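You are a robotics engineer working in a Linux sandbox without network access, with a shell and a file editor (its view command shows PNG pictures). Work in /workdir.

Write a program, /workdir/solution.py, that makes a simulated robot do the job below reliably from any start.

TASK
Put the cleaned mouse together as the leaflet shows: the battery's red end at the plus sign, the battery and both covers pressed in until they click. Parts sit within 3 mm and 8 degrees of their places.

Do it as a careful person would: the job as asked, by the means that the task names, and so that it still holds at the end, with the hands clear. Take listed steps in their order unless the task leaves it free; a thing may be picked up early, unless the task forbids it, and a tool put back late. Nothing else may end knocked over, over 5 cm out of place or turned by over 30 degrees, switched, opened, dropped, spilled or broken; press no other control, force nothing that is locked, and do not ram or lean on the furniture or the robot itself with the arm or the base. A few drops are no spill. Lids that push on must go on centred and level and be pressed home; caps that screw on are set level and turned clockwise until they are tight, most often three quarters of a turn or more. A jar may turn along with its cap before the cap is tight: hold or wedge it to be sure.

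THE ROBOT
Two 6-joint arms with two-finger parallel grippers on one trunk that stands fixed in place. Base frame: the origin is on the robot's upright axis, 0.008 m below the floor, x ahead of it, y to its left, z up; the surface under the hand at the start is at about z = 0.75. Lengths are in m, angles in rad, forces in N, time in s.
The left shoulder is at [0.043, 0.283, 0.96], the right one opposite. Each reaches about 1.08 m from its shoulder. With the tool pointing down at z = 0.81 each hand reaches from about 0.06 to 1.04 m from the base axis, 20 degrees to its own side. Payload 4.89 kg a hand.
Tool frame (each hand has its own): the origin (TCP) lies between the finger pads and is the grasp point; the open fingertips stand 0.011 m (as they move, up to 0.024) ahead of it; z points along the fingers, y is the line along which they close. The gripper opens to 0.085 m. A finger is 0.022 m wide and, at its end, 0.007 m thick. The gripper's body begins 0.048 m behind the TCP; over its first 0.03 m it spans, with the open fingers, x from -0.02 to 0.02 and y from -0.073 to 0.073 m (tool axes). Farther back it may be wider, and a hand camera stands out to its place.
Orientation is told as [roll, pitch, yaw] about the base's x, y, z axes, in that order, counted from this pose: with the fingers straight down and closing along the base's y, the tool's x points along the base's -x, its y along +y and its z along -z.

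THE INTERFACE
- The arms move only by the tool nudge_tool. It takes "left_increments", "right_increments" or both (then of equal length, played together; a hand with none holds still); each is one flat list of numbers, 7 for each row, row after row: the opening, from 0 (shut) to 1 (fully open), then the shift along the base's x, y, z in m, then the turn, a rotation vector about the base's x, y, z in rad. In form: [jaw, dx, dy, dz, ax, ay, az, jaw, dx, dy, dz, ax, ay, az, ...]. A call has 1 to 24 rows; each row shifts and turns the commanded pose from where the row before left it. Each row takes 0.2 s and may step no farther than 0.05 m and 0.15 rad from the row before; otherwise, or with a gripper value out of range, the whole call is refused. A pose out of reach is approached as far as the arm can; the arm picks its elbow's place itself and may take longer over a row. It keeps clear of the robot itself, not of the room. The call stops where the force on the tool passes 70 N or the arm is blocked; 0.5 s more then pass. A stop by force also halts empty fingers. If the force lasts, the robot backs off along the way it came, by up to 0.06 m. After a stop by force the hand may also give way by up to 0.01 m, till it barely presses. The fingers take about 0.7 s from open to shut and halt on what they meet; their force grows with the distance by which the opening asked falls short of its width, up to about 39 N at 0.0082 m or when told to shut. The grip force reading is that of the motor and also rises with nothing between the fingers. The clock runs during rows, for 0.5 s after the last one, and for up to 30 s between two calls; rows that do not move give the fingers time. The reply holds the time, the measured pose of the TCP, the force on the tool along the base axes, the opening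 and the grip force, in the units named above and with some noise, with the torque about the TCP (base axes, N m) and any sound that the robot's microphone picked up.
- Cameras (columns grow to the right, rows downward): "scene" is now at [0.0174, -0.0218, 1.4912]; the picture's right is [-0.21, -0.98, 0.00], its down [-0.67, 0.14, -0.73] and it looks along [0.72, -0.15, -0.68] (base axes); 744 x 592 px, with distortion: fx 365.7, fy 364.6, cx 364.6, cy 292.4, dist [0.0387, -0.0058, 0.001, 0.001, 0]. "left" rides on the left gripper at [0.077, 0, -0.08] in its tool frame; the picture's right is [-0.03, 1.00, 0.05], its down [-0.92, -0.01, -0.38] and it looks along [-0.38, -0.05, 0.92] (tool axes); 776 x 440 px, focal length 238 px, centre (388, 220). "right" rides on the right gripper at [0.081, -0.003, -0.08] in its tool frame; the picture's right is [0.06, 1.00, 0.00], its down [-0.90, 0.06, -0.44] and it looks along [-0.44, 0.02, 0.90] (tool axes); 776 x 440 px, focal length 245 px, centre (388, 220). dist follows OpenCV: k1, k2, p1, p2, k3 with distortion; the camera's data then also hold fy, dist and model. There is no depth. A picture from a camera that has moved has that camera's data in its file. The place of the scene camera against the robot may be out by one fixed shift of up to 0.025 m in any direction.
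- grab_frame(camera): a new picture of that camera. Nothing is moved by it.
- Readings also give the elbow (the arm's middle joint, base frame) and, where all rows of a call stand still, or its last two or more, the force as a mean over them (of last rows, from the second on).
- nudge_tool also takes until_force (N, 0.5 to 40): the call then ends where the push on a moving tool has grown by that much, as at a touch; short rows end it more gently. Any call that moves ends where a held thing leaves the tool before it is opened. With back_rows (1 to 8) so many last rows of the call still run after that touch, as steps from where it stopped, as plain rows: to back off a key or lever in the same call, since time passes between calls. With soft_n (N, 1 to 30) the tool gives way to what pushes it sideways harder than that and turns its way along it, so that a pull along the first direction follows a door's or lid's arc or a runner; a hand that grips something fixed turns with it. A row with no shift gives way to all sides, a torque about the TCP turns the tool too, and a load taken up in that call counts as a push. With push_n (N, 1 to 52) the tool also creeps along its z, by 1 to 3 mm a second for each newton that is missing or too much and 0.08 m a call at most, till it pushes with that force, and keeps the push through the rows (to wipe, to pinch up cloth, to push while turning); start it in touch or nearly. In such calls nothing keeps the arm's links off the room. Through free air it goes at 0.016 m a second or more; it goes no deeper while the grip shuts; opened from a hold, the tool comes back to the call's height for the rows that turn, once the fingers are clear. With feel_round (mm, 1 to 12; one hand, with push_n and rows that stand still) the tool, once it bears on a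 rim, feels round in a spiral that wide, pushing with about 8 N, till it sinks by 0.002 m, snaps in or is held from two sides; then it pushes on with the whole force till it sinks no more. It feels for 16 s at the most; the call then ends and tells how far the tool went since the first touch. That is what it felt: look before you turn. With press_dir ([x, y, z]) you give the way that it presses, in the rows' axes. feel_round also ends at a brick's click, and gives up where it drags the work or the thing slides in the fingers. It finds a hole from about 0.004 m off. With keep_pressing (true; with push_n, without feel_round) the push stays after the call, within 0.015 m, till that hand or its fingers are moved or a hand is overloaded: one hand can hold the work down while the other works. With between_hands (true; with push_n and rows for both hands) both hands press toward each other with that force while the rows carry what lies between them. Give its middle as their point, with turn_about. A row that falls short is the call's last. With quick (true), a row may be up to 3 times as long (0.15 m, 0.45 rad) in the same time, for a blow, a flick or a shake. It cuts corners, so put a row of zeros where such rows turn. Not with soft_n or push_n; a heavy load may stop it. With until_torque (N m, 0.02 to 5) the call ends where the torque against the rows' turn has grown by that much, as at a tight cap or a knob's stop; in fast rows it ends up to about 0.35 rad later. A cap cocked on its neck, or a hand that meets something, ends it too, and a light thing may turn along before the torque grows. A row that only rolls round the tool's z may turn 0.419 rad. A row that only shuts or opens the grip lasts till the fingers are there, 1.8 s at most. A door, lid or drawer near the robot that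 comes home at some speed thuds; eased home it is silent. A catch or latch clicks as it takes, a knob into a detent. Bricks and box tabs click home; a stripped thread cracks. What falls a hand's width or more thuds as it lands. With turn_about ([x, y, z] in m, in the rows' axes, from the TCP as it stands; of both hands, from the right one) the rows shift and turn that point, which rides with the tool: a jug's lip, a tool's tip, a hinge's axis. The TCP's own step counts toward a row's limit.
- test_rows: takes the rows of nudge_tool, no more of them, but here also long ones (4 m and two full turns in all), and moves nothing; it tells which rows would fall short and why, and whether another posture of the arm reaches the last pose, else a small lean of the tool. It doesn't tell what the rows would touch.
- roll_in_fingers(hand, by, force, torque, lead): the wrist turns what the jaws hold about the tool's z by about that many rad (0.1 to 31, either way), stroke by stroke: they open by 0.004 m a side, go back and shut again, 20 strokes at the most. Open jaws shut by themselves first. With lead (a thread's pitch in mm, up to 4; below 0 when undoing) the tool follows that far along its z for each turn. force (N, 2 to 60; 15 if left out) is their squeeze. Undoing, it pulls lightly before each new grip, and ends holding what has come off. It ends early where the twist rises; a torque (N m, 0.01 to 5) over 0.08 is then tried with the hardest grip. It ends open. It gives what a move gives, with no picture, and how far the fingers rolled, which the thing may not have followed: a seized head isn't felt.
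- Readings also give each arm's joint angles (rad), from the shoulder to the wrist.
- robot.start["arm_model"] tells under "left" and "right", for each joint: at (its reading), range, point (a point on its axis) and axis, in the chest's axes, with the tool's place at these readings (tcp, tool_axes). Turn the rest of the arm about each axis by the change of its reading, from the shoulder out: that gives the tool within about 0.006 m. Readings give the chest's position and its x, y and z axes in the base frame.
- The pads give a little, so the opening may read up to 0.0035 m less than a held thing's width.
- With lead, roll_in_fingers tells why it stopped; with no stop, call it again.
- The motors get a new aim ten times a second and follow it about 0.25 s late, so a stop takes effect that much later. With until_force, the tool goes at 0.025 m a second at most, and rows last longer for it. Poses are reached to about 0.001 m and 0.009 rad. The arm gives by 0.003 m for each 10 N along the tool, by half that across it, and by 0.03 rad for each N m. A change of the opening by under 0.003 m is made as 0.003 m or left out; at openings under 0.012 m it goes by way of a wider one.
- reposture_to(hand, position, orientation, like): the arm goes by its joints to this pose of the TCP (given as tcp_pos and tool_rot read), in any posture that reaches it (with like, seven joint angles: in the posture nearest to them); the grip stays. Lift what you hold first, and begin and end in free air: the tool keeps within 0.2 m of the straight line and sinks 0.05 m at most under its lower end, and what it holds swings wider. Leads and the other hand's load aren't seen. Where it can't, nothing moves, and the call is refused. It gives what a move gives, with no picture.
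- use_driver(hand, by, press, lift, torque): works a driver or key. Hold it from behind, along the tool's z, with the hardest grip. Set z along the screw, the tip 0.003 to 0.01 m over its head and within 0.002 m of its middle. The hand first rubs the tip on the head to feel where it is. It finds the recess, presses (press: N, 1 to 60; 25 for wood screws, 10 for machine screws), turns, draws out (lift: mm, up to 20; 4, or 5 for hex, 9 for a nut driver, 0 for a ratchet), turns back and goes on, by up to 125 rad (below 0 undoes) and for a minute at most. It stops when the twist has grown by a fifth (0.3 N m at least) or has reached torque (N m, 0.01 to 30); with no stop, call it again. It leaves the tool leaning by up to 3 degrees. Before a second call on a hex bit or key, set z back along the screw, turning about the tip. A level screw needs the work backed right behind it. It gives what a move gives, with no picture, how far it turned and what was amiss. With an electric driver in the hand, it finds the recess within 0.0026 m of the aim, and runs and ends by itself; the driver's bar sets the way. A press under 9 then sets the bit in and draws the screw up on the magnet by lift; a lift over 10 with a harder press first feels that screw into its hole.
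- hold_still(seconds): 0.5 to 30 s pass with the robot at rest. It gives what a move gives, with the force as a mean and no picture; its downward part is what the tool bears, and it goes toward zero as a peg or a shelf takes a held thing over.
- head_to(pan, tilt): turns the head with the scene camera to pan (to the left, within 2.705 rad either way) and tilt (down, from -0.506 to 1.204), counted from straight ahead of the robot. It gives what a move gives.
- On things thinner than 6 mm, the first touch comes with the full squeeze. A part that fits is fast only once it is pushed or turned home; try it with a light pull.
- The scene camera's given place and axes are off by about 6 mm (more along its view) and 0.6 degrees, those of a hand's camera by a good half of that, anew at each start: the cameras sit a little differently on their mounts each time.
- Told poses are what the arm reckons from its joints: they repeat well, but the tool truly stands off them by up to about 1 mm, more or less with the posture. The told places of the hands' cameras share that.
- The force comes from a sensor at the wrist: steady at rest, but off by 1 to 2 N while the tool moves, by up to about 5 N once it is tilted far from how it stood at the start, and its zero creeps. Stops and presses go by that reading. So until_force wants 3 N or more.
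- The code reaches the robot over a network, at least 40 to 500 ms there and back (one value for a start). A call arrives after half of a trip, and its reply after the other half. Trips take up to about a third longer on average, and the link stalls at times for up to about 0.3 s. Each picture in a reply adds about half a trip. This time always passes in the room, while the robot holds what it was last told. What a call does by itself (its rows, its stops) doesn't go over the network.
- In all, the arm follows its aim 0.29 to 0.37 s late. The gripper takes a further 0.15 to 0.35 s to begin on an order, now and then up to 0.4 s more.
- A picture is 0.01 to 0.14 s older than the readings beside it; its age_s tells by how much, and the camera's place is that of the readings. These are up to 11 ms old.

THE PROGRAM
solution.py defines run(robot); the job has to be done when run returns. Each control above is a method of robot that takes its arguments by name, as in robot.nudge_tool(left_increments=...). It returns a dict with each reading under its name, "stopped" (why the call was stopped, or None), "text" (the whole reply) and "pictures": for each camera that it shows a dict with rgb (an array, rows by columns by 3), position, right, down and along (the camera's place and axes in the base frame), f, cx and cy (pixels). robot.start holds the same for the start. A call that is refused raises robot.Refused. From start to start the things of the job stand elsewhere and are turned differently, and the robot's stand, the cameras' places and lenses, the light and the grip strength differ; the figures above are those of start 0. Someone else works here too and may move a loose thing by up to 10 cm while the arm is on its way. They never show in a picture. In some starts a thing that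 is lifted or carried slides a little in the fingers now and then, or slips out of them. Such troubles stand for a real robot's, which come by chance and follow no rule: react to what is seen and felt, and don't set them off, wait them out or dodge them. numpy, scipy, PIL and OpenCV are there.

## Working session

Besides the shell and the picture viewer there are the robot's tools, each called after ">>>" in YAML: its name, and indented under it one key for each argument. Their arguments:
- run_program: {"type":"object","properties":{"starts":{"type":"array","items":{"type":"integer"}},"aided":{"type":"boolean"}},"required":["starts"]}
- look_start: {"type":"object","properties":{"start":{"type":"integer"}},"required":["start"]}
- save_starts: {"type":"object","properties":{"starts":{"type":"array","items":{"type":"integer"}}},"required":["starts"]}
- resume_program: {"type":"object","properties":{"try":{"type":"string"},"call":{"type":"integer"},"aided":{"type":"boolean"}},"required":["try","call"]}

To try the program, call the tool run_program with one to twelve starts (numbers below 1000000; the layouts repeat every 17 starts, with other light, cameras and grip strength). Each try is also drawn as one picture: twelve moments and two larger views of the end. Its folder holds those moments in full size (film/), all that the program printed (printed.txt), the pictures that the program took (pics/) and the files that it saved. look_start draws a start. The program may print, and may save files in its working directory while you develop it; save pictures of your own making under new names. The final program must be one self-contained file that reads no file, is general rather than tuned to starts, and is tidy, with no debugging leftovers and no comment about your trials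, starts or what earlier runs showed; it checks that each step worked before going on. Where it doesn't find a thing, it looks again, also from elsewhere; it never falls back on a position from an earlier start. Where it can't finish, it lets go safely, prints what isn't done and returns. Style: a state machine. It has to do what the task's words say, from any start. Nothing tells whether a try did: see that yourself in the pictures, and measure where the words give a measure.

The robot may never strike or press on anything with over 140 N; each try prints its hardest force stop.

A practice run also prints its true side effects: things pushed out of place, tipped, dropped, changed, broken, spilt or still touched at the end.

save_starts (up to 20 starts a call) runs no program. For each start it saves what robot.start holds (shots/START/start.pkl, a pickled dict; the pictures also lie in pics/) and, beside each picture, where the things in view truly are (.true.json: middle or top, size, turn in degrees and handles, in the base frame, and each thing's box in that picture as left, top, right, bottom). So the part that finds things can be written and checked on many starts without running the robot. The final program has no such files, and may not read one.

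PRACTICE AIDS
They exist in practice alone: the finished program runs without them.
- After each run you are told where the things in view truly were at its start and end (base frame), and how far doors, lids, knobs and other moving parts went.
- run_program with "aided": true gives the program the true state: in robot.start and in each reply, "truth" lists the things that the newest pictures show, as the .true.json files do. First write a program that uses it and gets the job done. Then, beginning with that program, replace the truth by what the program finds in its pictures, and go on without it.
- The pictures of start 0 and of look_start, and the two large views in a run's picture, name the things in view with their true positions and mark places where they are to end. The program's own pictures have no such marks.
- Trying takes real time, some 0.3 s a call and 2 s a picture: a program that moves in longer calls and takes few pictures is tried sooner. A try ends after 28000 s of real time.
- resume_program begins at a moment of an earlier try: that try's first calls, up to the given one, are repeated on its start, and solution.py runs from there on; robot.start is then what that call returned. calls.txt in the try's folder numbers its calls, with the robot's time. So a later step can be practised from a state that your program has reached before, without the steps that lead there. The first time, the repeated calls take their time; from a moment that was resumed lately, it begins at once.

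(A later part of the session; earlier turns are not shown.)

```bash
cd /workdir && ls && wc -l src/* dev/* && cat src/a_geom.py
```

```text
dev
pics
runs
shots
solution.py
src
start0
view
  214 src/a_geom.py
  144 src/b_models.py
  155 src/d_robot.py
   47 dev/cal0.py
    0 dev/cal7.pkl
   17 dev/ex1.py
   21 dev/ex2.py
   28 dev/ex3.py
   50 dev/ex4.py
    8 dev/fit7.pkl
   14 dev/fitfinger.py
   81 dev/fitmodel.py
   94 dev/lib0.py
   68 dev/pmodels.py
   17 dev/sheet.py
   13 dev/truths.py
  971 total
"""Puts the wireless mouse together: board, wheel, battery, receiver, button cover, palm cover.

Every thing has a small 3D model. The models are fitted to the hand cameras' pictures to find
the things, to see how a part sits in the fingers, and to check each part in its seat.
"""
import functools
import itertools

import cv2
import numpy as np
from scipy import ndimage
from scipy.spatial import ConvexHull
from scipy.spatial.transform import Rotation

MM = 0.001
X, Y, Z = np.eye(3)
TOOL_DOWN = np.diag([-1.0, 1.0, -1.0])
FULL_GAP = 0.085


# ---------------------------------------------------------------------------------------------
# Geometry
# ---------------------------------------------------------------------------------------------

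def unit(v):
    return v / np.maximum(np.linalg.norm(v, axis=-1, keepdims=True), 1e-12)


def length(v):
    return np.linalg.norm(v, axis=-1)


def wrap(angle):
    return (angle + np.pi) % (2 * np.pi) - np.pi


def turn(vector):
    return Rotation.from_rotvec(vector).as_matrix()


def turn_vector(matrix):
    return Rotation.from_matrix(matrix).as_rotvec()


def angle_between(a, b):
    return np.arccos(np.clip(unit(a) @ unit(b), -1, 1))


def turn_onto(a, b):
    """The smallest rotation that takes direction a to direction b."""
    axis = np.cross(unit(a), unit(b))
    if length(axis) < 1e-9:
        axis = np.cross(a, X if abs(unit(a)[0]) < 0.9 else Y)
    return turn(unit(axis) * angle_between(a, b))


class Pose:
    """A rigid transform: rotation R, then shift p."""

    def __init__(self, R=np.eye(3), p=(0, 0, 0)):
        self.R, self.p = np.array(R, float), np.array(p, float)

    def __matmul__(self, other):
        return Pose(self.R @ other.R, self.R @ other.p + self.p)

    def __call__(self, points):
        return np.asarray(points) @ self.R.T + self.p

    def local(self, points):
        return (np.asarray(points) - self.p) @ self.R

    def inverse(self):
        return Pose(self.R.T, -self.p @ self.R)

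    def shifted(self, by):
        return Pose(self.R, self.p + by)

    def step_to(self, other):
        """Shift and rotation vector, in the outer axes, that lead to the other pose."""
        return np.r_[other.p - self.p, turn_vector(other.R @ self.R.T)]

    def stepped(self, step):
        return Pose(turn(step[3:6]) @ self.R, self.p + step[:3])


class Shape:
    """A union of convex solids, each given as (corners in mm, colour)."""

    def __init__(self, solids):
        self.colours = np.array([colour for _, colour in solids])
        self.corners = np.vstack([corners for corners, _ in solids]) * MM
        self.planes, self.bounds = [], []
        ends, sides, triangles, first = [], [], [], 0
        for number, (corners, _) in enumerate(solids):
            hull = ConvexHull(np.asarray(corners) * MM)
            _, distinct = np.unique(hull.equations.round(6) + 0.0, axis=0, return_index=True)
            self.planes.append(hull.equations[distinct])
            self.bounds.append((hull.min_bound, hull.max_bound))
            normals = hull.equations[:, :3]
            face, k = np.nonzero(hull.neighbors > np.arange(len(normals))[:, None])
            pairs = np.stack([normals[face], normals[hull.neighbors[face, k]]], 1)
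            bent = (pairs[:, 0] * pairs[:, 1]).sum(1) < 1 - 1e-7
            pair_ends = np.c_[hull.simplices[face, (k + 1) % 3], hull.simplices[face, (k + 2) % 3]]
            ends.append(first + pair_ends[bent])
            sides.append(pairs[bent])
            triangles.append((first + hull.simplices, normals, np.full(len(normals), number)))
            first += len(corners)
        self.ends, self.sides = np.vstack(ends), np.vstack(sides)
        self.sharp = (self.sides[:, 0] * self.sides[:, 1]).sum(1) < 0.8
        self.triangles = [np.concatenate(column) for column in zip(*triangles)]
        self.middle = (self.corners.min(0) + self.corners.max(0)) / 2
        self.radius = length(self.corners - self.middle).max()
        self._skins = {}

    def cast(self, origin, rays):
        """Nearness (one over the ray's parameter, 0 for a miss) and colour of each first hit."""
        nearness, colour = np.zeros(len(rays), np.float32), np.zeros(len(rays), int)
        rays = np.ascontiguousarray(rays.T, np.float32)
        for planes, paint in zip(self.planes, self.colours):
            height = planes[:, :3] @ origin + planes[:, 3] + 1e-12
            facing = height > 0
            if not facing.any():
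                continue
            slopes = (-planes[:, :3] / height[:, None]).astype(np.float32)
            enter = (slopes[facing] @ rays).min(0)
            hit = (enter > nearness) & (enter > (slopes[~facing] @ rays).max(0))
            nearness[hit], colour[hit] = enter[hit], paint
        return nearness, colour

    def distance(self, points, reach):
        """A lower bound of each point's signed distance, capped at reach."""
        result = np.full(len(points), reach)
        for planes, (low, high) in zip(self.planes, self.bounds):
            boxed = np.maximum(low - points, points - high).max(1)
            near = np.flatnonzero(boxed < result)
            if len(near):
                outside = (points[near] @ planes[:, :3].T + planes[:, 3]).max(1)
                result[near] = np.minimum(result[near], np.maximum(outside, boxed[near]))
        return result

    def skin(self, count):
        """Points spread evenly over the outside: places, normals, colours, area of each."""
        if count not in self._skins:
            corners, normals, solid = self.triangles
            a, b, c = self.corners[corners].transpose(1, 0, 2)
            area = np.cumsum(length(np.cross(b - a, c - a)) / 2)
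            steps = np.arange(count) + 0.5
            pick = np.searchsorted(area, steps / count * area[-1])
            u, v = np.sqrt(steps * 0.7548777 % 1)[:, None], (steps * 0.5698403 % 1)[:, None]
            points = a[pick] * (1 - u) + b[pick] * u * (1 - v) + c[pick] * u * v
            bare = self.distance(points + 0.02 * MM * normals[pick], MM) > 0
            self._skins[count] = (points[bare], normals[pick][bare],
                                  self.colours[solid[pick]][bare], area[-1] / count)
        return self._skins[count]

    def along_edges(self, chosen, spacing):
        """Even samples along the chosen edges: each one's edge and its fraction of that edge."""
        chosen = np.flatnonzero(chosen)
        lengths = length(np.subtract(*self.corners[self.ends[chosen].T]))
        total = np.cumsum(lengths)
        marks = np.arange(spacing / 2, lengths.sum() - 1e-9, spacing)
        which = np.searchsorted(total, marks)
        return chosen[which], 1 - (total[which] - marks) / lengths[which]


class Body:
    """A shape with a pose and a size factor."""

    def __init__(self, shape, pose, scale=1.0):
        self.shape, self.pose, self.scale = shape, pose, scale

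    def at(self, pose):
        return Body(self.shape, pose, self.scale)

    def world(self, points):
        return self.pose(np.asarray(points) * self.scale)

    @property
    def middle(self):
        return self.world(self.shape.middle)

    @property
    def radius(self):
        return self.shape.radius * self.scale

    @property
    def corners(self):
        return self.world(self.shape.corners)

    def distance(self, points, reach):
        result = np.full(len(points), reach)
        near = length(points - self.middle) < self.radius + reach
        if near.any():
            local = self.pose.local(points[near]) / self.scale
            result[near] = self.shape.distance(local, reach / self.scale) * self.scale
        return result


def cast(bodies, origin, rays):
    """Index of the body (-1 for none) and colour that each unit ray meets first."""
    nearness = np.zeros(len(rays))
    owner, colour = np.full(len(rays), -1), np.zeros(len(rays), int)
    for index, body in enumerate(bodies):
        offset = body.middle - origin
        near = np.flatnonzero(offset @ offset - (rays @ offset) ** 2 < body.radius ** 2)
        if len(near):
            met, paint = body.shape.cast(body.pose.local(origin) / body.scale,
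                                         rays[near] @ body.pose.R / body.scale)
            first = met > nearness[near]
            hit = near[first]
            nearness[hit], owner[hit], colour[hit] = met[first], index, paint[first]
    return owner, colour
```

```bash
cd /workdir && cat src/b_models.py src/d_robot.py
```

```text
# ---------------------------------------------------------------------------------------------
# Models, in mm at nominal size. The mouse's x points to its front and its z points up.
# ---------------------------------------------------------------------------------------------

MAT, BLACK, GREY, WHITE, RED, SALMON, ORANGE, GREEN, TEAL, WOOD, STEEL, PAD, UNSURE = range(13)
PAINTS = np.array([  # red, green and blue as multiples of the mat's
    [1.0, 1.0, 1.0], [0.35, 0.35, 0.37], [1.05, 1.05, 1.08], [1.6, 1.6, 1.55], [1.5, 0.33, 0.42],
    [1.6, 0.8, 0.55], [1.65, 0.85, 0.25], [0.3, 0.85, 0.4], [0.4, 1.0, 1.1], [1.7, 1.5, 1.2],
    [0.95, 0.95, 0.95], [0.35, 0.35, 0.35], [1.0, 1.0, 1.0]])


def box(x0, x1, y0, y1, z0, z1):
    return np.array(list(itertools.product((x0, x1), (y0, y1), (z0, z1))), float)


def lathe(profile, axis, centre=(0, 0, 0), sides=16):
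    """Corners of a solid of revolution, from (height, radius) pairs along an axis."""
    angles = np.arange(sides) * 2 * np.pi / sides
    rings = [np.c_[np.full(sides, h), r * np.cos(angles), r * np.sin(angles)] for h, r in profile]
    return np.roll(np.vstack(rings), axis, 1) + centre


def mirrored(corners, colour):
    return [(corners, colour), (corners * [1, -1, 1], colour)]


def base_shape():
    half = np.array([(-58.05, 13.3), (-54.4, 19.0), (-48.9, 22.9), (-38.8, 26.6), (-22.6, 28.7),
                     (5.0, 29.1), (22.6, 28.65), (46.2, 24.4), (54.05, 19.95), (58.15, 13.3)])
    outline = np.vstack([half, half[::-1] * [1, -1]])
    inward = unit(np.roll(outline, -1, 0) - outline)[:, ::-1] * [1, -1]
    mitre = inward + np.roll(inward, 1, 0)
    mitre /= (mitre * inward).sum(1)[:, None]
    rings = np.array([np.c_[outline + mitre * inset, np.full(len(outline), z)]
                      for inset, z in [(1.75, 0), (0, 9.95), (3.1, 13), (4.4, 13), (4.4, 0)]])
    floor = 3.1
    printed = (floor, 3.34)
    solids = [(rings[:, [i - 1, i]].reshape(-1, 3), BLACK) for i in range(len(outline))]
    solids += [(np.vstack([rings[-1], rings[-1] + [0, 0, floor]]), BLACK),
               (box(2.0, 10.0, -25, 25, 0, 13.5), BLACK)]
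    solids += mirrored(lathe([(floor, 1.67), (8.45, 1.67), (10.05, 0.62)], 2, (19.1, 12, 0), 12), GREY)
    for side in (1, -1):
        socket = [box(-8.08, 8.08, side * 2.78, side * 4.38, floor, 12.15),
                  box(side * 6.48, side * 8.08, -4.37, 4.37, floor, 12.15)]
        solids += [(wall + [-23.47, 16, 0], GREY) for wall in socket]
        solids += [(box(side * 24.6, side * 27.6, -5, 5, floor, 15.3) + [-25, -4, 0], UNSURE)]
        for flank in (1, -1):
            clip = box(-2.4, 2.4, -1, 1, floor, 12.5) + [-25 + side * 17.7, -4 + flank * 8.4, 0]
            letter = [(-24.57 + side * 3.4 + flank * spread + edge, y, z) for z in printed
                      for spread, y in ((2.5, -7.23), (0.2, -0.72)) for edge in (-0.66, 0.66)]
            solids += [(clip, BLACK), (np.array(letter), WHITE)]
    solids += [(box(-a, a, -b, b, *printed) + [-7.11, -3.35, 0], SALMON)
               for a, b in ((4.76, 1.07), (1.07, 4.76))]
    return Shape(solids + [(box(-46.12, -39.59, -4.96, -3.14, *printed), WHITE)])


def board_shape():
    solids = [(box(-16.95, 16.95, -17.95, 17.95, 0, 2), GREEN),
              (box(-15.4, -7.55, -4.95, 4.95, 2, 4.1), BLACK)]
    solids += mirrored(lathe([(-0.05, 2), (2.05, 2)], 2, (-11, 12, 0), 8), UNSURE)
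    solids += mirrored(box(2.15, 14.9, 10.6, 16.2, 2, 8.4), BLACK)
    solids += mirrored(box(10.6, 12.6, 12.05, 14.8, 8.4, 9.35), RED)
    solids += mirrored(box(-0.45, 8.55, 5.6, 9.25, 2, 16.4), WHITE)
    prong = [(2.35, 16.4), (4.5, 16.4), (4.5, 21.4), (3.8, 21.4), (2.35, 20.1)]
    for side in (1, -1):
        corners = [(4.05 + side * x, y, z) for x, z in prong for y in (5.6, 9.25)]
        solids += mirrored(np.array(corners), WHITE)
    return Shape(solids)


def wheel_shape():
    tyre = lathe([(-3.5, 9.5), (-2, 11.14), (2, 11.14), (3.5, 9.5)], 1, sides=32)
    return Shape([(tyre, ORANGE), *mirrored(lathe([(3.5, 3.04), (5, 3.04)], 1), WHITE),
                  *mirrored(lathe([(5, 2.03), (9.55, 2.03)], 1), WHITE)])


def battery_shape():
    return Shape([(lathe([(-25, 6.5), (-24.45, 7.05), (8.15, 7.05)], 0, sides=32), WHITE),
                  (lathe([(8.15, 7.05), (23.1, 7.05), (23.65, 6.5)], 0, sides=32), RED),
                  (lathe([(23.65, 5.5), (25.05, 2.6)], 0), UNSURE),
                  (lathe([(-25.05, 5.5), (-25, 5.5)], 0), UNSURE)])


def receiver_shape():
    cap = [box(-7.1, 7.1, -2.65, 2.65, 12.85, 20.05), box(-6.55, 6.55, -3.2, 3.2, 12.85, 20.05),
           box(-6.55, 6.55, -2.65, 2.65, 12.3, 20.6)]
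    return Shape([(np.vstack(cap), BLACK), (box(-6, 6, -2.25, 2.25, 0, 12.3), STEEL)])


def dome(sections):
    """Corners of a cover, from (x, height) pairs."""
    angles = np.linspace(0, np.pi, 25)
    across = np.r_[1, np.sign(np.cos(angles)) * np.abs(np.cos(angles)) ** 0.765, -1]
    rings = []
    for x, height in sections:
        half_width = 28.8 * (1 - abs(x / 59.6) ** 3.2) ** (1 / 3.2)
        up = np.r_[0, 5.1 + (height - 5.1) * np.abs(np.sin(angles)) ** 0.765, 0]
        rings.append(np.c_[np.full(len(up), x), half_width * across, up])
    return np.vstack(rings)


def button_cover_shape():
    sections = [(6.15, 26.85), (14, 25.47), (22.65, 23.45), (30, 21.35), (38, 18.65),
                (45.35, 15.79), (50, 13.76), (53.5, 12.06), (56, 10.75), (57.95, 9.65)]
    slot = [(x, y, height + z) for x, height in sections[2:6]
            for y in (-4.62, 4.62) for z in (-0.25, 0.03)]
    return Shape([(dome(sections), TEAL), (np.array(slot), BLACK)])


def palm_cover_shape():
    sections = [(-58, 11.66), (-56, 14.16), (-53, 17.21), (-49, 20.21), (-44, 22.66),
                (-38, 24.53), (-30, 26.38), (-22, 27.61), (-13, 28.24), (-4, 28.04), (5.75, 26.83)]
    return Shape([(dome(sections), TEAL)])


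def tip_reach(gap):
    """How far the fingertips stand ahead of the TCP at an opening."""
    return np.sqrt(0.0575 ** 2 - (gap / 2 - 0.0055) ** 2) - 0.0333


@functools.lru_cache(maxsize=None)
def gripper_shape(gap_in_tenths):
    """The gripper with its camera and wrist, in the tool's frame; the opening is in 0.1 mm."""
    face = gap_in_tenths / 20
    tip = tip_reach(gap_in_tenths * MM / 10) / MM

    def link(half_width, *joints):
        return np.vstack([lathe([(-half_width, 7), (half_width, 7)], 0, (0, y, z), 8)
                          for y, z in joints])

    knuckle, elbow = (face + 7.5, tip - 44.5), (face + 25.5, tip - 51)
    return Shape([*mirrored(box(-11, 11, face, face + 0.5, tip - 37.5, tip), PAD),
                  *mirrored(box(-11.2, 11.2, face + 0.2, face + 7.5, tip - 37.5, tip + 0.01), UNSURE),
                  *mirrored(box(-8, 8, face + 7.5, face + 13, tip - 44, tip - 12), UNSURE),
                  *mirrored(link(19, knuckle, (13.2, -77.5)), UNSURE),
                  *mirrored(link(14, knuckle, elbow, (55 + face / 6, -64 - face * 0.55)), UNSURE),
                  (np.vstack([box(-20, 20, -20, 20, -64, -63), box(-38, 38, -42, 42, -200, -90)]), UNSURE),
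                  (box(55, 110, -26, 26, -120, -66), UNSURE)])


def gripper(pose, gap):
    return Body(gripper_shape(round(max(gap, 0) * 10 / MM)), pose)


# ---------------------------------------------------------------------------------------------
# The robot
# ---------------------------------------------------------------------------------------------

class Arm:
    """Kinematics of one arm: a turntable, three parallel hinges, a wrist bend and a wrist roll."""

    JOINTS = [0, 1, 3, 4, 5, 6]

    def __init__(self, model, chest):
        self.at = np.array(model["at"])[self.JOINTS]
        self.limits = np.array(model["range"])[self.JOINTS]
        self.points = np.array(model["point"])[self.JOINTS] + chest
        self.axes = unit(np.array(model["axis"])[self.JOINTS])
        self.tool = Pose(turn(turn_vector(np.transpose(model["tool_axes"]))), model["tcp"] + chest)
        self.shoulder = self.points[0]

    def pose(self, joints):
        pose = Pose()
        for point, rotation in zip(self.points, turn(self.axes * (joints - self.at)[:, None])):
            pose = pose @ Pose(rotation, point - rotation @ point)
        return pose @ self.tool

    def joints(self, poses):
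        """Joint angles for each pose, in the posture of the start; not finite where out of reach."""
        def angle_about(axis, a, b):
            return np.arctan2(np.cross(a, b) @ axis, (a * b).sum(-1) - (a @ axis) * (b @ axis))

        def flat(v):
            return v - np.multiply.outer(v @ hinge, hinge)

        points, axes = self.points, self.axes
        hinge, bend_axis, roll_axis = axes[1], axes[4], axes[5]
        home = points[5] + roll_axis * ((points[4] - points[5]) @ roll_axis)
        rotations = np.array([pose.R for pose in poses]) @ self.tool.R.T
        wrist = np.array([pose.p for pose in poses]) + rotations @ (home - self.tool.p) - points[0]
        upper, lower = flat(points[2] - points[1]), flat(points[3] - points[2])
        with np.errstate(invalid="ignore"):
            aside = np.arccos((home - points[0]) @ hinge / length(wrist[:, :2]))
            swing = angle_about(Z, hinge, wrist) - aside * np.sign(angle_about(Z, hinge, home - points[0]))
            back = turn(np.outer(-swing, Z))
            rotations, wrist = back @ rotations, np.einsum("nij,nj->ni", back, wrist) + points[0]
            pointing = rotations @ roll_axis
            bend = np.arcsin(pointing @ hinge) - np.arcsin(roll_axis @ hinge)
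            bend *= np.sign(np.cross(bend_axis, roll_axis) @ hinge)
            pitch = angle_about(hinge, roll_axis, pointing)
            pitched = turn(np.outer(pitch, hinge))
            roll = angle_about(roll_axis, np.einsum("nji,nj->ni", rotations, pitched @ bend_axis), bend_axis)
            span = flat(wrist + pitched @ (points[3] - home) - points[1])
            folded = angle_about(hinge, upper, lower)
            cosine = (length(span) ** 2 - upper @ upper - lower @ lower) / (2 * length(upper) * length(lower))
            elbow = np.sign(folded) * np.arccos(cosine) - folded
        stretched = upper + np.outer(np.cos(elbow), lower) + np.outer(np.sin(elbow), np.cross(hinge, lower))
        lift = angle_about(hinge, stretched, span)
        senses = np.r_[np.sign([axes[0] @ Z, 1, axes[2] @ hinge, axes[3] @ hinge]), 1, 1]
        joints = self.at + senses * np.c_[wrap(swing), lift, elbow, pitch - lift - elbow, bend, roll]
        joints[:, 5] = wrap(joints[:, 5])
        return joints

    def reaches(self, poses, elbow=0.35):
        """Which poses are reached with the elbow bent at least so far and no joint near its end."""
        joints = self.joints(poses)
        inside = ((joints > self.limits[:, 0] + 0.1) & (joints < self.limits[:, 1] - 0.1)).all(1)
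        return inside & (joints[:, 2] > elbow) & (np.sin(joints[:, 4]) > 0.4)


class Blocked(Exception):
    """A move through free air was stopped."""


class Hand:
    """One arm with its gripper and its camera."""

    MOST_ROWS = 24

    def __init__(self, robot, name):
        self.robot, self.name = robot, name
        self.arm = Arm(robot.start["arm_model"][name], np.array(robot.start["chest position"]))
        self.side = np.sign(self.arm.shoulder[1])
        self.clicks = 0
        self.note(robot.start)
        self.aim, self.jaw = self.pose, min(self.gap, FULL_GAP)
        self.mount = self.pose.inverse() @ camera_pose(self.picture())
        self.mount_error = Pose()
        self.calibrated = False
        self.tint = None

    def note(self, reply):
        rotation = Rotation.from_euler("xyz", reply[f"{self.name}_tool_rot"]).as_matrix()
        self.pose = Pose(rotation @ TOOL_DOWN, reply[f"{self.name}_tcp_pos"])
        self.gap = reply[f"{self.name}_finger_gap"]
        self.force = np.array(reply[f"{self.name}_contact_force"])
        self.joints = np.array(reply[f"{self.name}_joint angles"])[Arm.JOINTS]
        self.clicks += reply["text"].lower().count("click")

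    def picture(self):
        return self.robot.grab_frame(camera=self.name)["pictures"][self.name]

    def look(self):
        return View(self, self.picture())

    def outward(self, point):
        """The level direction from the shoulder to a point."""
        return unit((point - self.arm.shoulder) * [1, 1, 0])

    def follow(self, poses, step=0.045, **options):
        """Go through the poses in straight lines; a repeated pose is a pause. Tells of a stop."""
        rows, previous = [], self.aim
        for pose in poses:
            change = previous.step_to(pose)
            count = int(max(1, np.ceil(length(change[:3]) / step), np.ceil(length(change[3:]) / 0.145)))
            rows += [[self.jaw / FULL_GAP, *(change / count)]] * count
            previous = pose
        for first in range(0, len(rows), self.MOST_ROWS):
            numbers = np.ravel(rows[first:first + self.MOST_ROWS]).tolist()
            reply = self.robot.nudge_tool(**{f"{self.name}_increments": numbers}, **options)
            self.note(reply)
            if reply["stopped"]:
                self.aim = self.pose
                return reply["stopped"]
        self.aim = previous
        return None

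    def glide(self, poses, step=0.045):
        """Follow poses through free air and come to rest."""
        stopped = self.follow([*poses, poses[-1]], step)
        if stopped:
            raise Blocked(stopped)
        miss = self.aim.step_to(self.pose)
        self.aim = self.aim.stepped(miss * (0.3 if length(miss[:3]) < 1.5 * MM else 1.0))

    def settle(self, goal):
        """Go straight to a pose and take out what the joints' friction leaves over."""
        self.glide([goal], 0.02)
        for _ in range(3):
            miss = self.pose.step_to(goal)
            if length(miss[:3]) < 0.3 * MM and length(miss[3:]) < 0.005:
                break
            self.glide([self.aim.stepped(0.7 * miss)])

    def open_to(self, gap):
        self.jaw = float(np.clip(gap, 0, FULL_GAP))
        self.follow([self.aim, self.aim])

    def swing(self, start, goal):
        """Poses between two poses, with every joint turning evenly."""
        ends = self.arm.joints([start, goal])
        if not np.isfinite(ends[0]).all():
            ends[0] = self.joints
        if not np.isfinite(ends[1]).all():
            raise Blocked("out of reach")
        count = int(max(length(ends[1] - ends[0]) / 0.14, length(goal.p - start.p) / 0.04)) + 1
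        return [self.arm.pose(joints) for joints in np.linspace(*ends, count + 1)[1:-1]]
```

```bash
cd /workdir && cat dev/ex4.py && cat dev/fitmodel.py && cat dev/sheet.py dev/truths.py
```

```text
import pickle
def camera_pose(picture):
    axes = np.c_[picture["right"], picture["down"], picture["along"]]
    return Pose(turn(turn_vector(axes)), picture["position"])
def travel(hand,goal,floor):
    def raised(p): return p.shifted(Z*max(0,floor-gripper(p,hand.jaw).corners[:,2].min()))
    hand.glide([raised(p) for p in hand.swing(hand.aim,goal)]+[goal])
def viewposes(hand,R,target,offsets,floor):
    out=[]
    for dx,dy in offsets:
        for depth in np.arange(0.11,0.3,0.005):
            p=Pose(R,target-R@(hand.mount.p+np.array([-dx,dy,1])*depth))
            if gripper(p,FULL_GAP).corners[:,2].min()>floor: break
        out.append(p)
    return out
def run(robot):
    H={n:Hand(robot,n) for n in ('left','right')}; log=[]; T={t['name']:t for t in robot.start['truth']}
    def snap(h,tag):
        r=robot.grab_frame(camera=h.name); T.update({t['name']:t for t in r['truth']})
        log.append(dict(tag=tag,hand=h.name,pic=r['pictures'][h.name],gap=h.gap,truth=dict(T),mount=(h.mount.R,h.mount.p)))
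    z0=T['mouse base']['foot_top_z'][0]; floor=z0+0.06
    def park(h): travel(h,Pose(TOOL_DOWN,[0.5,h.side*0.6,1.0]),floor)
    for h in H.values(): park(h)
    for h in H.values():
        for x,y in ((0.66,0.4),(0.66,0.08),(0.82,0.14),(0.82,0.4)):
            travel(h,Pose(TOOL_DOWN,[x,h.side*y,0.98]),floor); snap(h,'survey')
        park(h)
    for h in H.values():
        for n in list(T):
            c=np.array(T[n]['centre'])
            if n in('leaflet','parts rest') or c[1]*h.side<=0: continue
            out=h.outward(c)
            if n=='mouse base':
                C=[viewposes(h,turn(turn(Z*a)@X*l)@turn(Z*yaw)@TOOL_DOWN,c,[(0.15,0)],floor)[0] for yaw in np.radians(np.arange(0,360,30)) for l,a in [(0,0)]+[(0.5,a) for a in np.radians(np.arange(0,360,45))]]
                C=[p for p,ok in zip(C,h.arm.reaches(C)) if ok and gripper(p,FULL_GAP).corners[:,0].max()<1.03]; q=h.arm.joints(C); C=[p for p,j in zip(C,q) if abs(j[5])<2.2]
                F=np.array([np.r_[p.R[:,0],2*p.R[2]] for p in C]); sel=[int(np.argmax(length(F-F.mean(0))))]
                while len(sel)<7: sel.append(int(np.argmax(np.min([length(F-F[i]) for i in sel],0))))
                P=sorted([C[i] for i in sel],key=lambda p:h.arm.joints([p])[0,5])
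                for p in P: travel(h,p,floor); snap(h,'calib')
            best=None
            for lean in (0,0.25,0.5,0.75):
                for yaw in np.radians(np.arange(0,360,30)):
                    P=viewposes(h,turn(np.cross(out,Z)*lean)@turn(Z*yaw)@TOOL_DOWN,c,[(0.05,-0.42),(0.5,0),(0.05,0.42)],floor)
                    if not h.arm.reaches(P).all() or max(gripper(p,FULL_GAP).corners[:,0].max() for p in P)>max(1.02,c[0]+0.03): continue
                    cost=lean*4+abs(h.arm.joints(P)[0,5]-h.joints[5])*0.3+length((P[0]@h.mount).p-c)*30
                    if best is None or cost<best[0]: best=cost,P
            if best is None: print('no view',n); continue
            for p in best[1]: travel(h,p,floor); snap(h,n)
        park(h)
    pickle.dump(log,open('log.pkl','wb'))
import sys,pickle,os; sys.path.insert(0,'/workdir/dev')
exec(open('/workdir/src/a_geom.py').read()); exec(open('/workdir/dev/pmodels.py').read())
from sheet import grid,save,gamma
from truths import truth
class V:
    def __init__(s,pic,h):
        s.told=Pose(Rotation.from_matrix(np.c_[pic['right'],pic['down'],pic['along']]).as_matrix(),pic['position']); s.h=h
        s.f=pic['f']; s.c=np.array([pic['cx'],pic['cy']])-0.5; s.rgb=pic['rgb']; s.pose=s.told
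        s.white=np.median(s.rgb[:150].reshape(-1,3),0)
    def project(s,P):
        q=s.pose.local(P); return q[...,:2]/q[...,2:]*s.f+s.c
    def rays(s,u): return unit(np.concatenate([(u-s.c)/s.f,np.ones(u.shape[:-1]+(1,))],-1))@s.pose.R.T
def samples(body,v,spacing=2.0,others=()):
    sh=body.shape; eye=body.pose.local(v.pose.p)/body.scale
    a,b=sh.corners[sh.ends.T]; facing=np.einsum('ekj,ej->ek',sh.sides,eye-a)>0
    e,t=sh.along_edges((facing[:,0]!=facing[:,1])|(facing[:,0]&sh.sharp),spacing*length(eye-sh.middle)/v.f)
    P=a[e]+(b[e]-a[e])*t[:,None]; u=v.project(body.world(P)); d=unit(v.project(body.world(P+unit(b[e]-a[e])*1e-5))-u); n=np.c_[-d[:,1],d[:,0]]
    ok=(u>4).all(1)&(u<[771,435]).all(1)&(v.pose.local(body.world(P))[:,2]>0.01)
    e,t,P,u,n=e[ok],t[ok],P[ok],u[ok],n[ok]
    own,col=cast([body,*others],v.pose.p,v.rays(np.vstack([u+n*k for k in (-1.3,-0.08,0.08,1.3)]))); col=col.reshape(4,-1)
    ok=(col[1]!=col[2])&(col[0]==col[1])&(col[2]==col[3])&(col!=UNSURE).all(0)&(length(PAINTS[col[1]]-PAINTS[col[2]])>0.3)
    return e[ok],t[ok],P[ok],u[ok],n[ok],col[1][ok],col[2][ok]
def search(v,u,n,ca,cb,R):
    s=np.arange(-R-2,R+2.01,0.5); tan=np.c_[n[:,1],-n[:,0]]; im=v.rgb.astype(np.float32)/v.white.astype(np.float32)
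    prof=sum(cv2.remap(im,(u[:,None]+n[:,None]*s[:,None]+tan[:,None]*k).astype(np.float32),None,cv2.INTER_LINEAR,borderMode=cv2.BORDER_REPLICATE) for k in (-0.8,0,0.8))/3
    d=PAINTS[cb]-PAINTS[ca]; w=d-0.7*d.mean(1,keepdims=True); w/=(w*d).sum(1,keepdims=True)
    g=ndimage.gaussian_filter1d(np.einsum('nsc,nc->ns',prof,w),1.4,axis=1,order=1)*2
    k=np.argmax((g*np.exp(-0.5*(s/R)**2))[:,4:-4],1)+4; i=np.arange(len(u))
    a,b,c=g[i,k-1],g[i,k],g[i,k+1]
    off=s[k]+0.5*np.clip(0.5*(a-c)/np.minimum(a-2*b+c,-1e-6),-1,1)
    return off,b
def overlay(body,v,size=380,others=()):
    e,t,P,u,n,ca,cb=samples(body,v,1.5,others); uc=np.clip(v.project(body.corners),0,[776,440]); c=(uc.min(0)+uc.max(0))/2; k=size/(np.ptp(uc,axis=0).max()+14)
    im=cv2.warpAffine(gamma(v.rgb,0.7),np.array([[k,0,size/2-k*c[0]],[0,k,size/2-k*c[1]]]),(size,size),flags=cv2.INTER_CUBIC)
    for q in (u-c)*k+size/2: cv2.circle(im,tuple((q*16).astype(int).tolist()),10,(255,0,255),-1,cv2.LINE_AA,4)
    return im
if __name__=='__main__':
    L=pickle.load(open('runs/004_start7/log.pkl','rb')); T=truth(7); S=1.078
    st=pickle.load(open('dev/fit7.pkl','rb')) if os.path.exists('dev/fit7.pkl') else dict(cal={h:Pose(turn(x[3:]),x[:3]) for h,x in pickle.load(open('dev/cal7.pkl','rb')).items()},par={},pose={})
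    name,h,freecal=sys.argv[1],sys.argv[2],float(sys.argv[3]); freep=float(sys.argv[4]) if len(sys.argv)>4 else 1.0
    p0,fn=PM[name]; p=P(p0); p.update(st['par'].get(name,{})); keys=list(p0)
    if freep<0.01: p0=P(p)
    t=T[name]; pose0=Pose(turn(Z*np.radians(t['yaw'])),t['centre'] if name in('scroll wheel','mouse battery') else np.r_[t['centre'][:2],t['foot_top_z'][0]])
    if name=='mouse base': pose0.p[2]=0.73892 if h=='left' else 0.73990
    if 'cover' in name: pose0.p+=pose0.R@X*S*(0.0261 if 'palm' in name else -0.0321)
    pose=st['pose'].get((name,h),pose0)
    views=[V(l[3]['pictures'][h],h) for l in L if l[0]==name and l[1]==h]
    jit=[np.zeros(6) for v in views]
    for R in (6,5,4,3,3,2,2,2,2):
        sh=Shape(fn(p)); body=Body(sh,pose,S)
        dC=[]
        for k in keys:
            q=P(p); q[k]+=1e-3; dC.append((np.vstack([c for c,_ in fn(q)])*MM-sh.corners)/1e-3)
        dC=np.array(dC); N=12+len(keys)+6*len(views); A=np.zeros((N,N)); B=np.zeros(N); res=[]
        for iv,v in enumerate(views):
            v.pose=(v.told@st['cal'][h]).stepped(jit[iv])
            e,tt,Pp,u,n,ca,cb=samples(body,v); off,stg=search(v,u,n,ca,cb,R)
            Wp=body.world(Pp); q=v.pose.local(Wp)
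            gc=np.c_[n,-(n*q[:,:2]).sum(1)/q[:,2]]*(v.f/q[:,2:]); g=gc@v.pose.R.T
            dP=dC[:,sh.ends[e,0]]*(1-tt)[:,None]+dC[:,sh.ends[e,1]]*tt[:,None]
            J=np.zeros((len(u),N)); J[:,:12+len(keys)]=np.c_[g,np.cross(Wp-pose.p,g),-gc,-np.cross(q,gc),np.einsum('knj,nj->nk',dP,g@pose.R*S)]
            J[:,12+len(keys)+6*iv:][:,:6]=-np.c_[g,np.cross(Wp-v.pose.p,g)]
            w=np.clip(stg/0.2,0,1)**2/(1+(off/(R*0.2))**2)
            A+=J.T@(J*w[:,None]); B+=J.T@(w*off); res.append(np.c_[off,w,ca,cb,stg])
        sig=np.r_[[1e-3,1e-3,1e-6 if name=='mouse base' else 1e-3],[0.01]*3,[3e-3*freecal]*3,[0.01*freecal]*3,[(0.05 if k=='e' else 0.3)*freep for k in keys],np.tile([4e-5]*3+[1.5e-4]*3,len(views))]
        cur=np.r_[pose0.step_to(pose),np.zeros(6),[p[k]-p0[k] for k in keys],np.ravel(jit)]
        d=np.linalg.solve(A+np.diag(sig**-2.0),B-cur/sig**2)
        pose=pose.stepped(d[:6]); st['cal'][h]=st['cal'][h]@Pose(turn(d[9:12]),d[6:9])
        for k,x in zip(keys,d[12:]): p[k]+=x
        jit=np.array(jit)+d[12+len(keys):].reshape(-1,6)
        res=np.vstack(res)
    print(name,len(res),'med res',np.median(np.abs(res[:,0])).round(3))
    print('pose',pose.p.round(5),Rotation.from_matrix(pose.R).as_euler('xyz',degrees=True).round(2),'cal',(Pose().step_to(st['cal'][h])*1000).round(2))
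    print({k:round(float(p[k]),2) for k in keys}); print('jit',(jit.std(0)*1000).round(2))
    for a in range(13):
        for b in range(a):
            o=np.r_[res[(res[:,2]==a)&(res[:,3]==b)],res[(res[:,2]==b)&(res[:,3]==a)]*[-1,1,1,1,1]]
            if len(o)>100: print('  ',a,b,len(o),'bias %.2f mad %.2f str %.2f'%(np.median(o[:,0]),np.median(np.abs(o[:,0])),np.median(o[:,4])))
    st['par'][name]=dict(p); st['pose'][name,h]=pose; pickle.dump(st,open('dev/fit7.pkl','wb'))
    big=name=='mouse base'
    save('fit_'+name.split()[0]+name.split()[1][:4],grid([overlay(Body(Shape(fn(p)),pose,S),views[i],750 if big else 375) for i in np.linspace(0,len(views)-1,4).astype(int)],2 if big else 4))
import pickle, numpy as np, cv2, sys
def virt(pic,c,half,size=380):
    """upright virtual view centred on c"""
    Rc=np.c_[pic['right'],pic['down'],pic['along']]; p=pic['position']
    z=c-p; d=np.linalg.norm(z); z/=d
    x=-pic['right']; x=np.cross(z,[0,0,1.0]) if abs(z[2])<0.99 else x
    x=x-z*(x@z); x/=np.linalg.norm(x); y=np.cross(z,x)
    f=size/2*d/half
    Kv=np.array([[f,0,size/2],[0,f,size/2],[0,0,1]]); K=np.array([[pic['f'],0,pic['cx']],[0,pic['f'],pic['cy']],[0,0,1]])
    H=K@Rc.T@np.c_[x,y,z]@np.linalg.inv(Kv)
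    return cv2.warpPerspective(pic['rgb'],H,(size,size),flags=cv2.WARP_INVERSE_MAP|cv2.INTER_CUBIC)
def grid(ims,n):
    ims=list(ims)
    while len(ims)%n: ims.append(ims[0]*0)
    return np.vstack([np.hstack(ims[i:i+n]) for i in range(0,len(ims),n)])
def save(name,im): cv2.imwrite('/workdir/view/'+name+'.png',im[...,::-1] if im.ndim==3 else im)
def gamma(im,g): return (255*(im/255.)**g).astype(np.uint8)
import pickle, json, numpy as np, sys
def truth(i):
    T={}
    for c in ['scene','left','right']:
        for t in json.load(open(f'/workdir/shots/{i}/pics/000_{c}.true.json'))['things']:
            T[t['name']]=t
    return T
if __name__=='__main__':
  for i in map(int,sys.argv[1:]):
    s=pickle.load(open(f'shots/{i}/start.pkl','rb'))
    print('---',i,s['left_tcp_pos'],s['right_tcp_pos'],s['head pan, tilt'])
    for n,t in truth(i).items():
        print('   ',n.ljust(16),t['centre'],t['size'],t['yaw'],t['tilt'],t['foot_top_z'])
```

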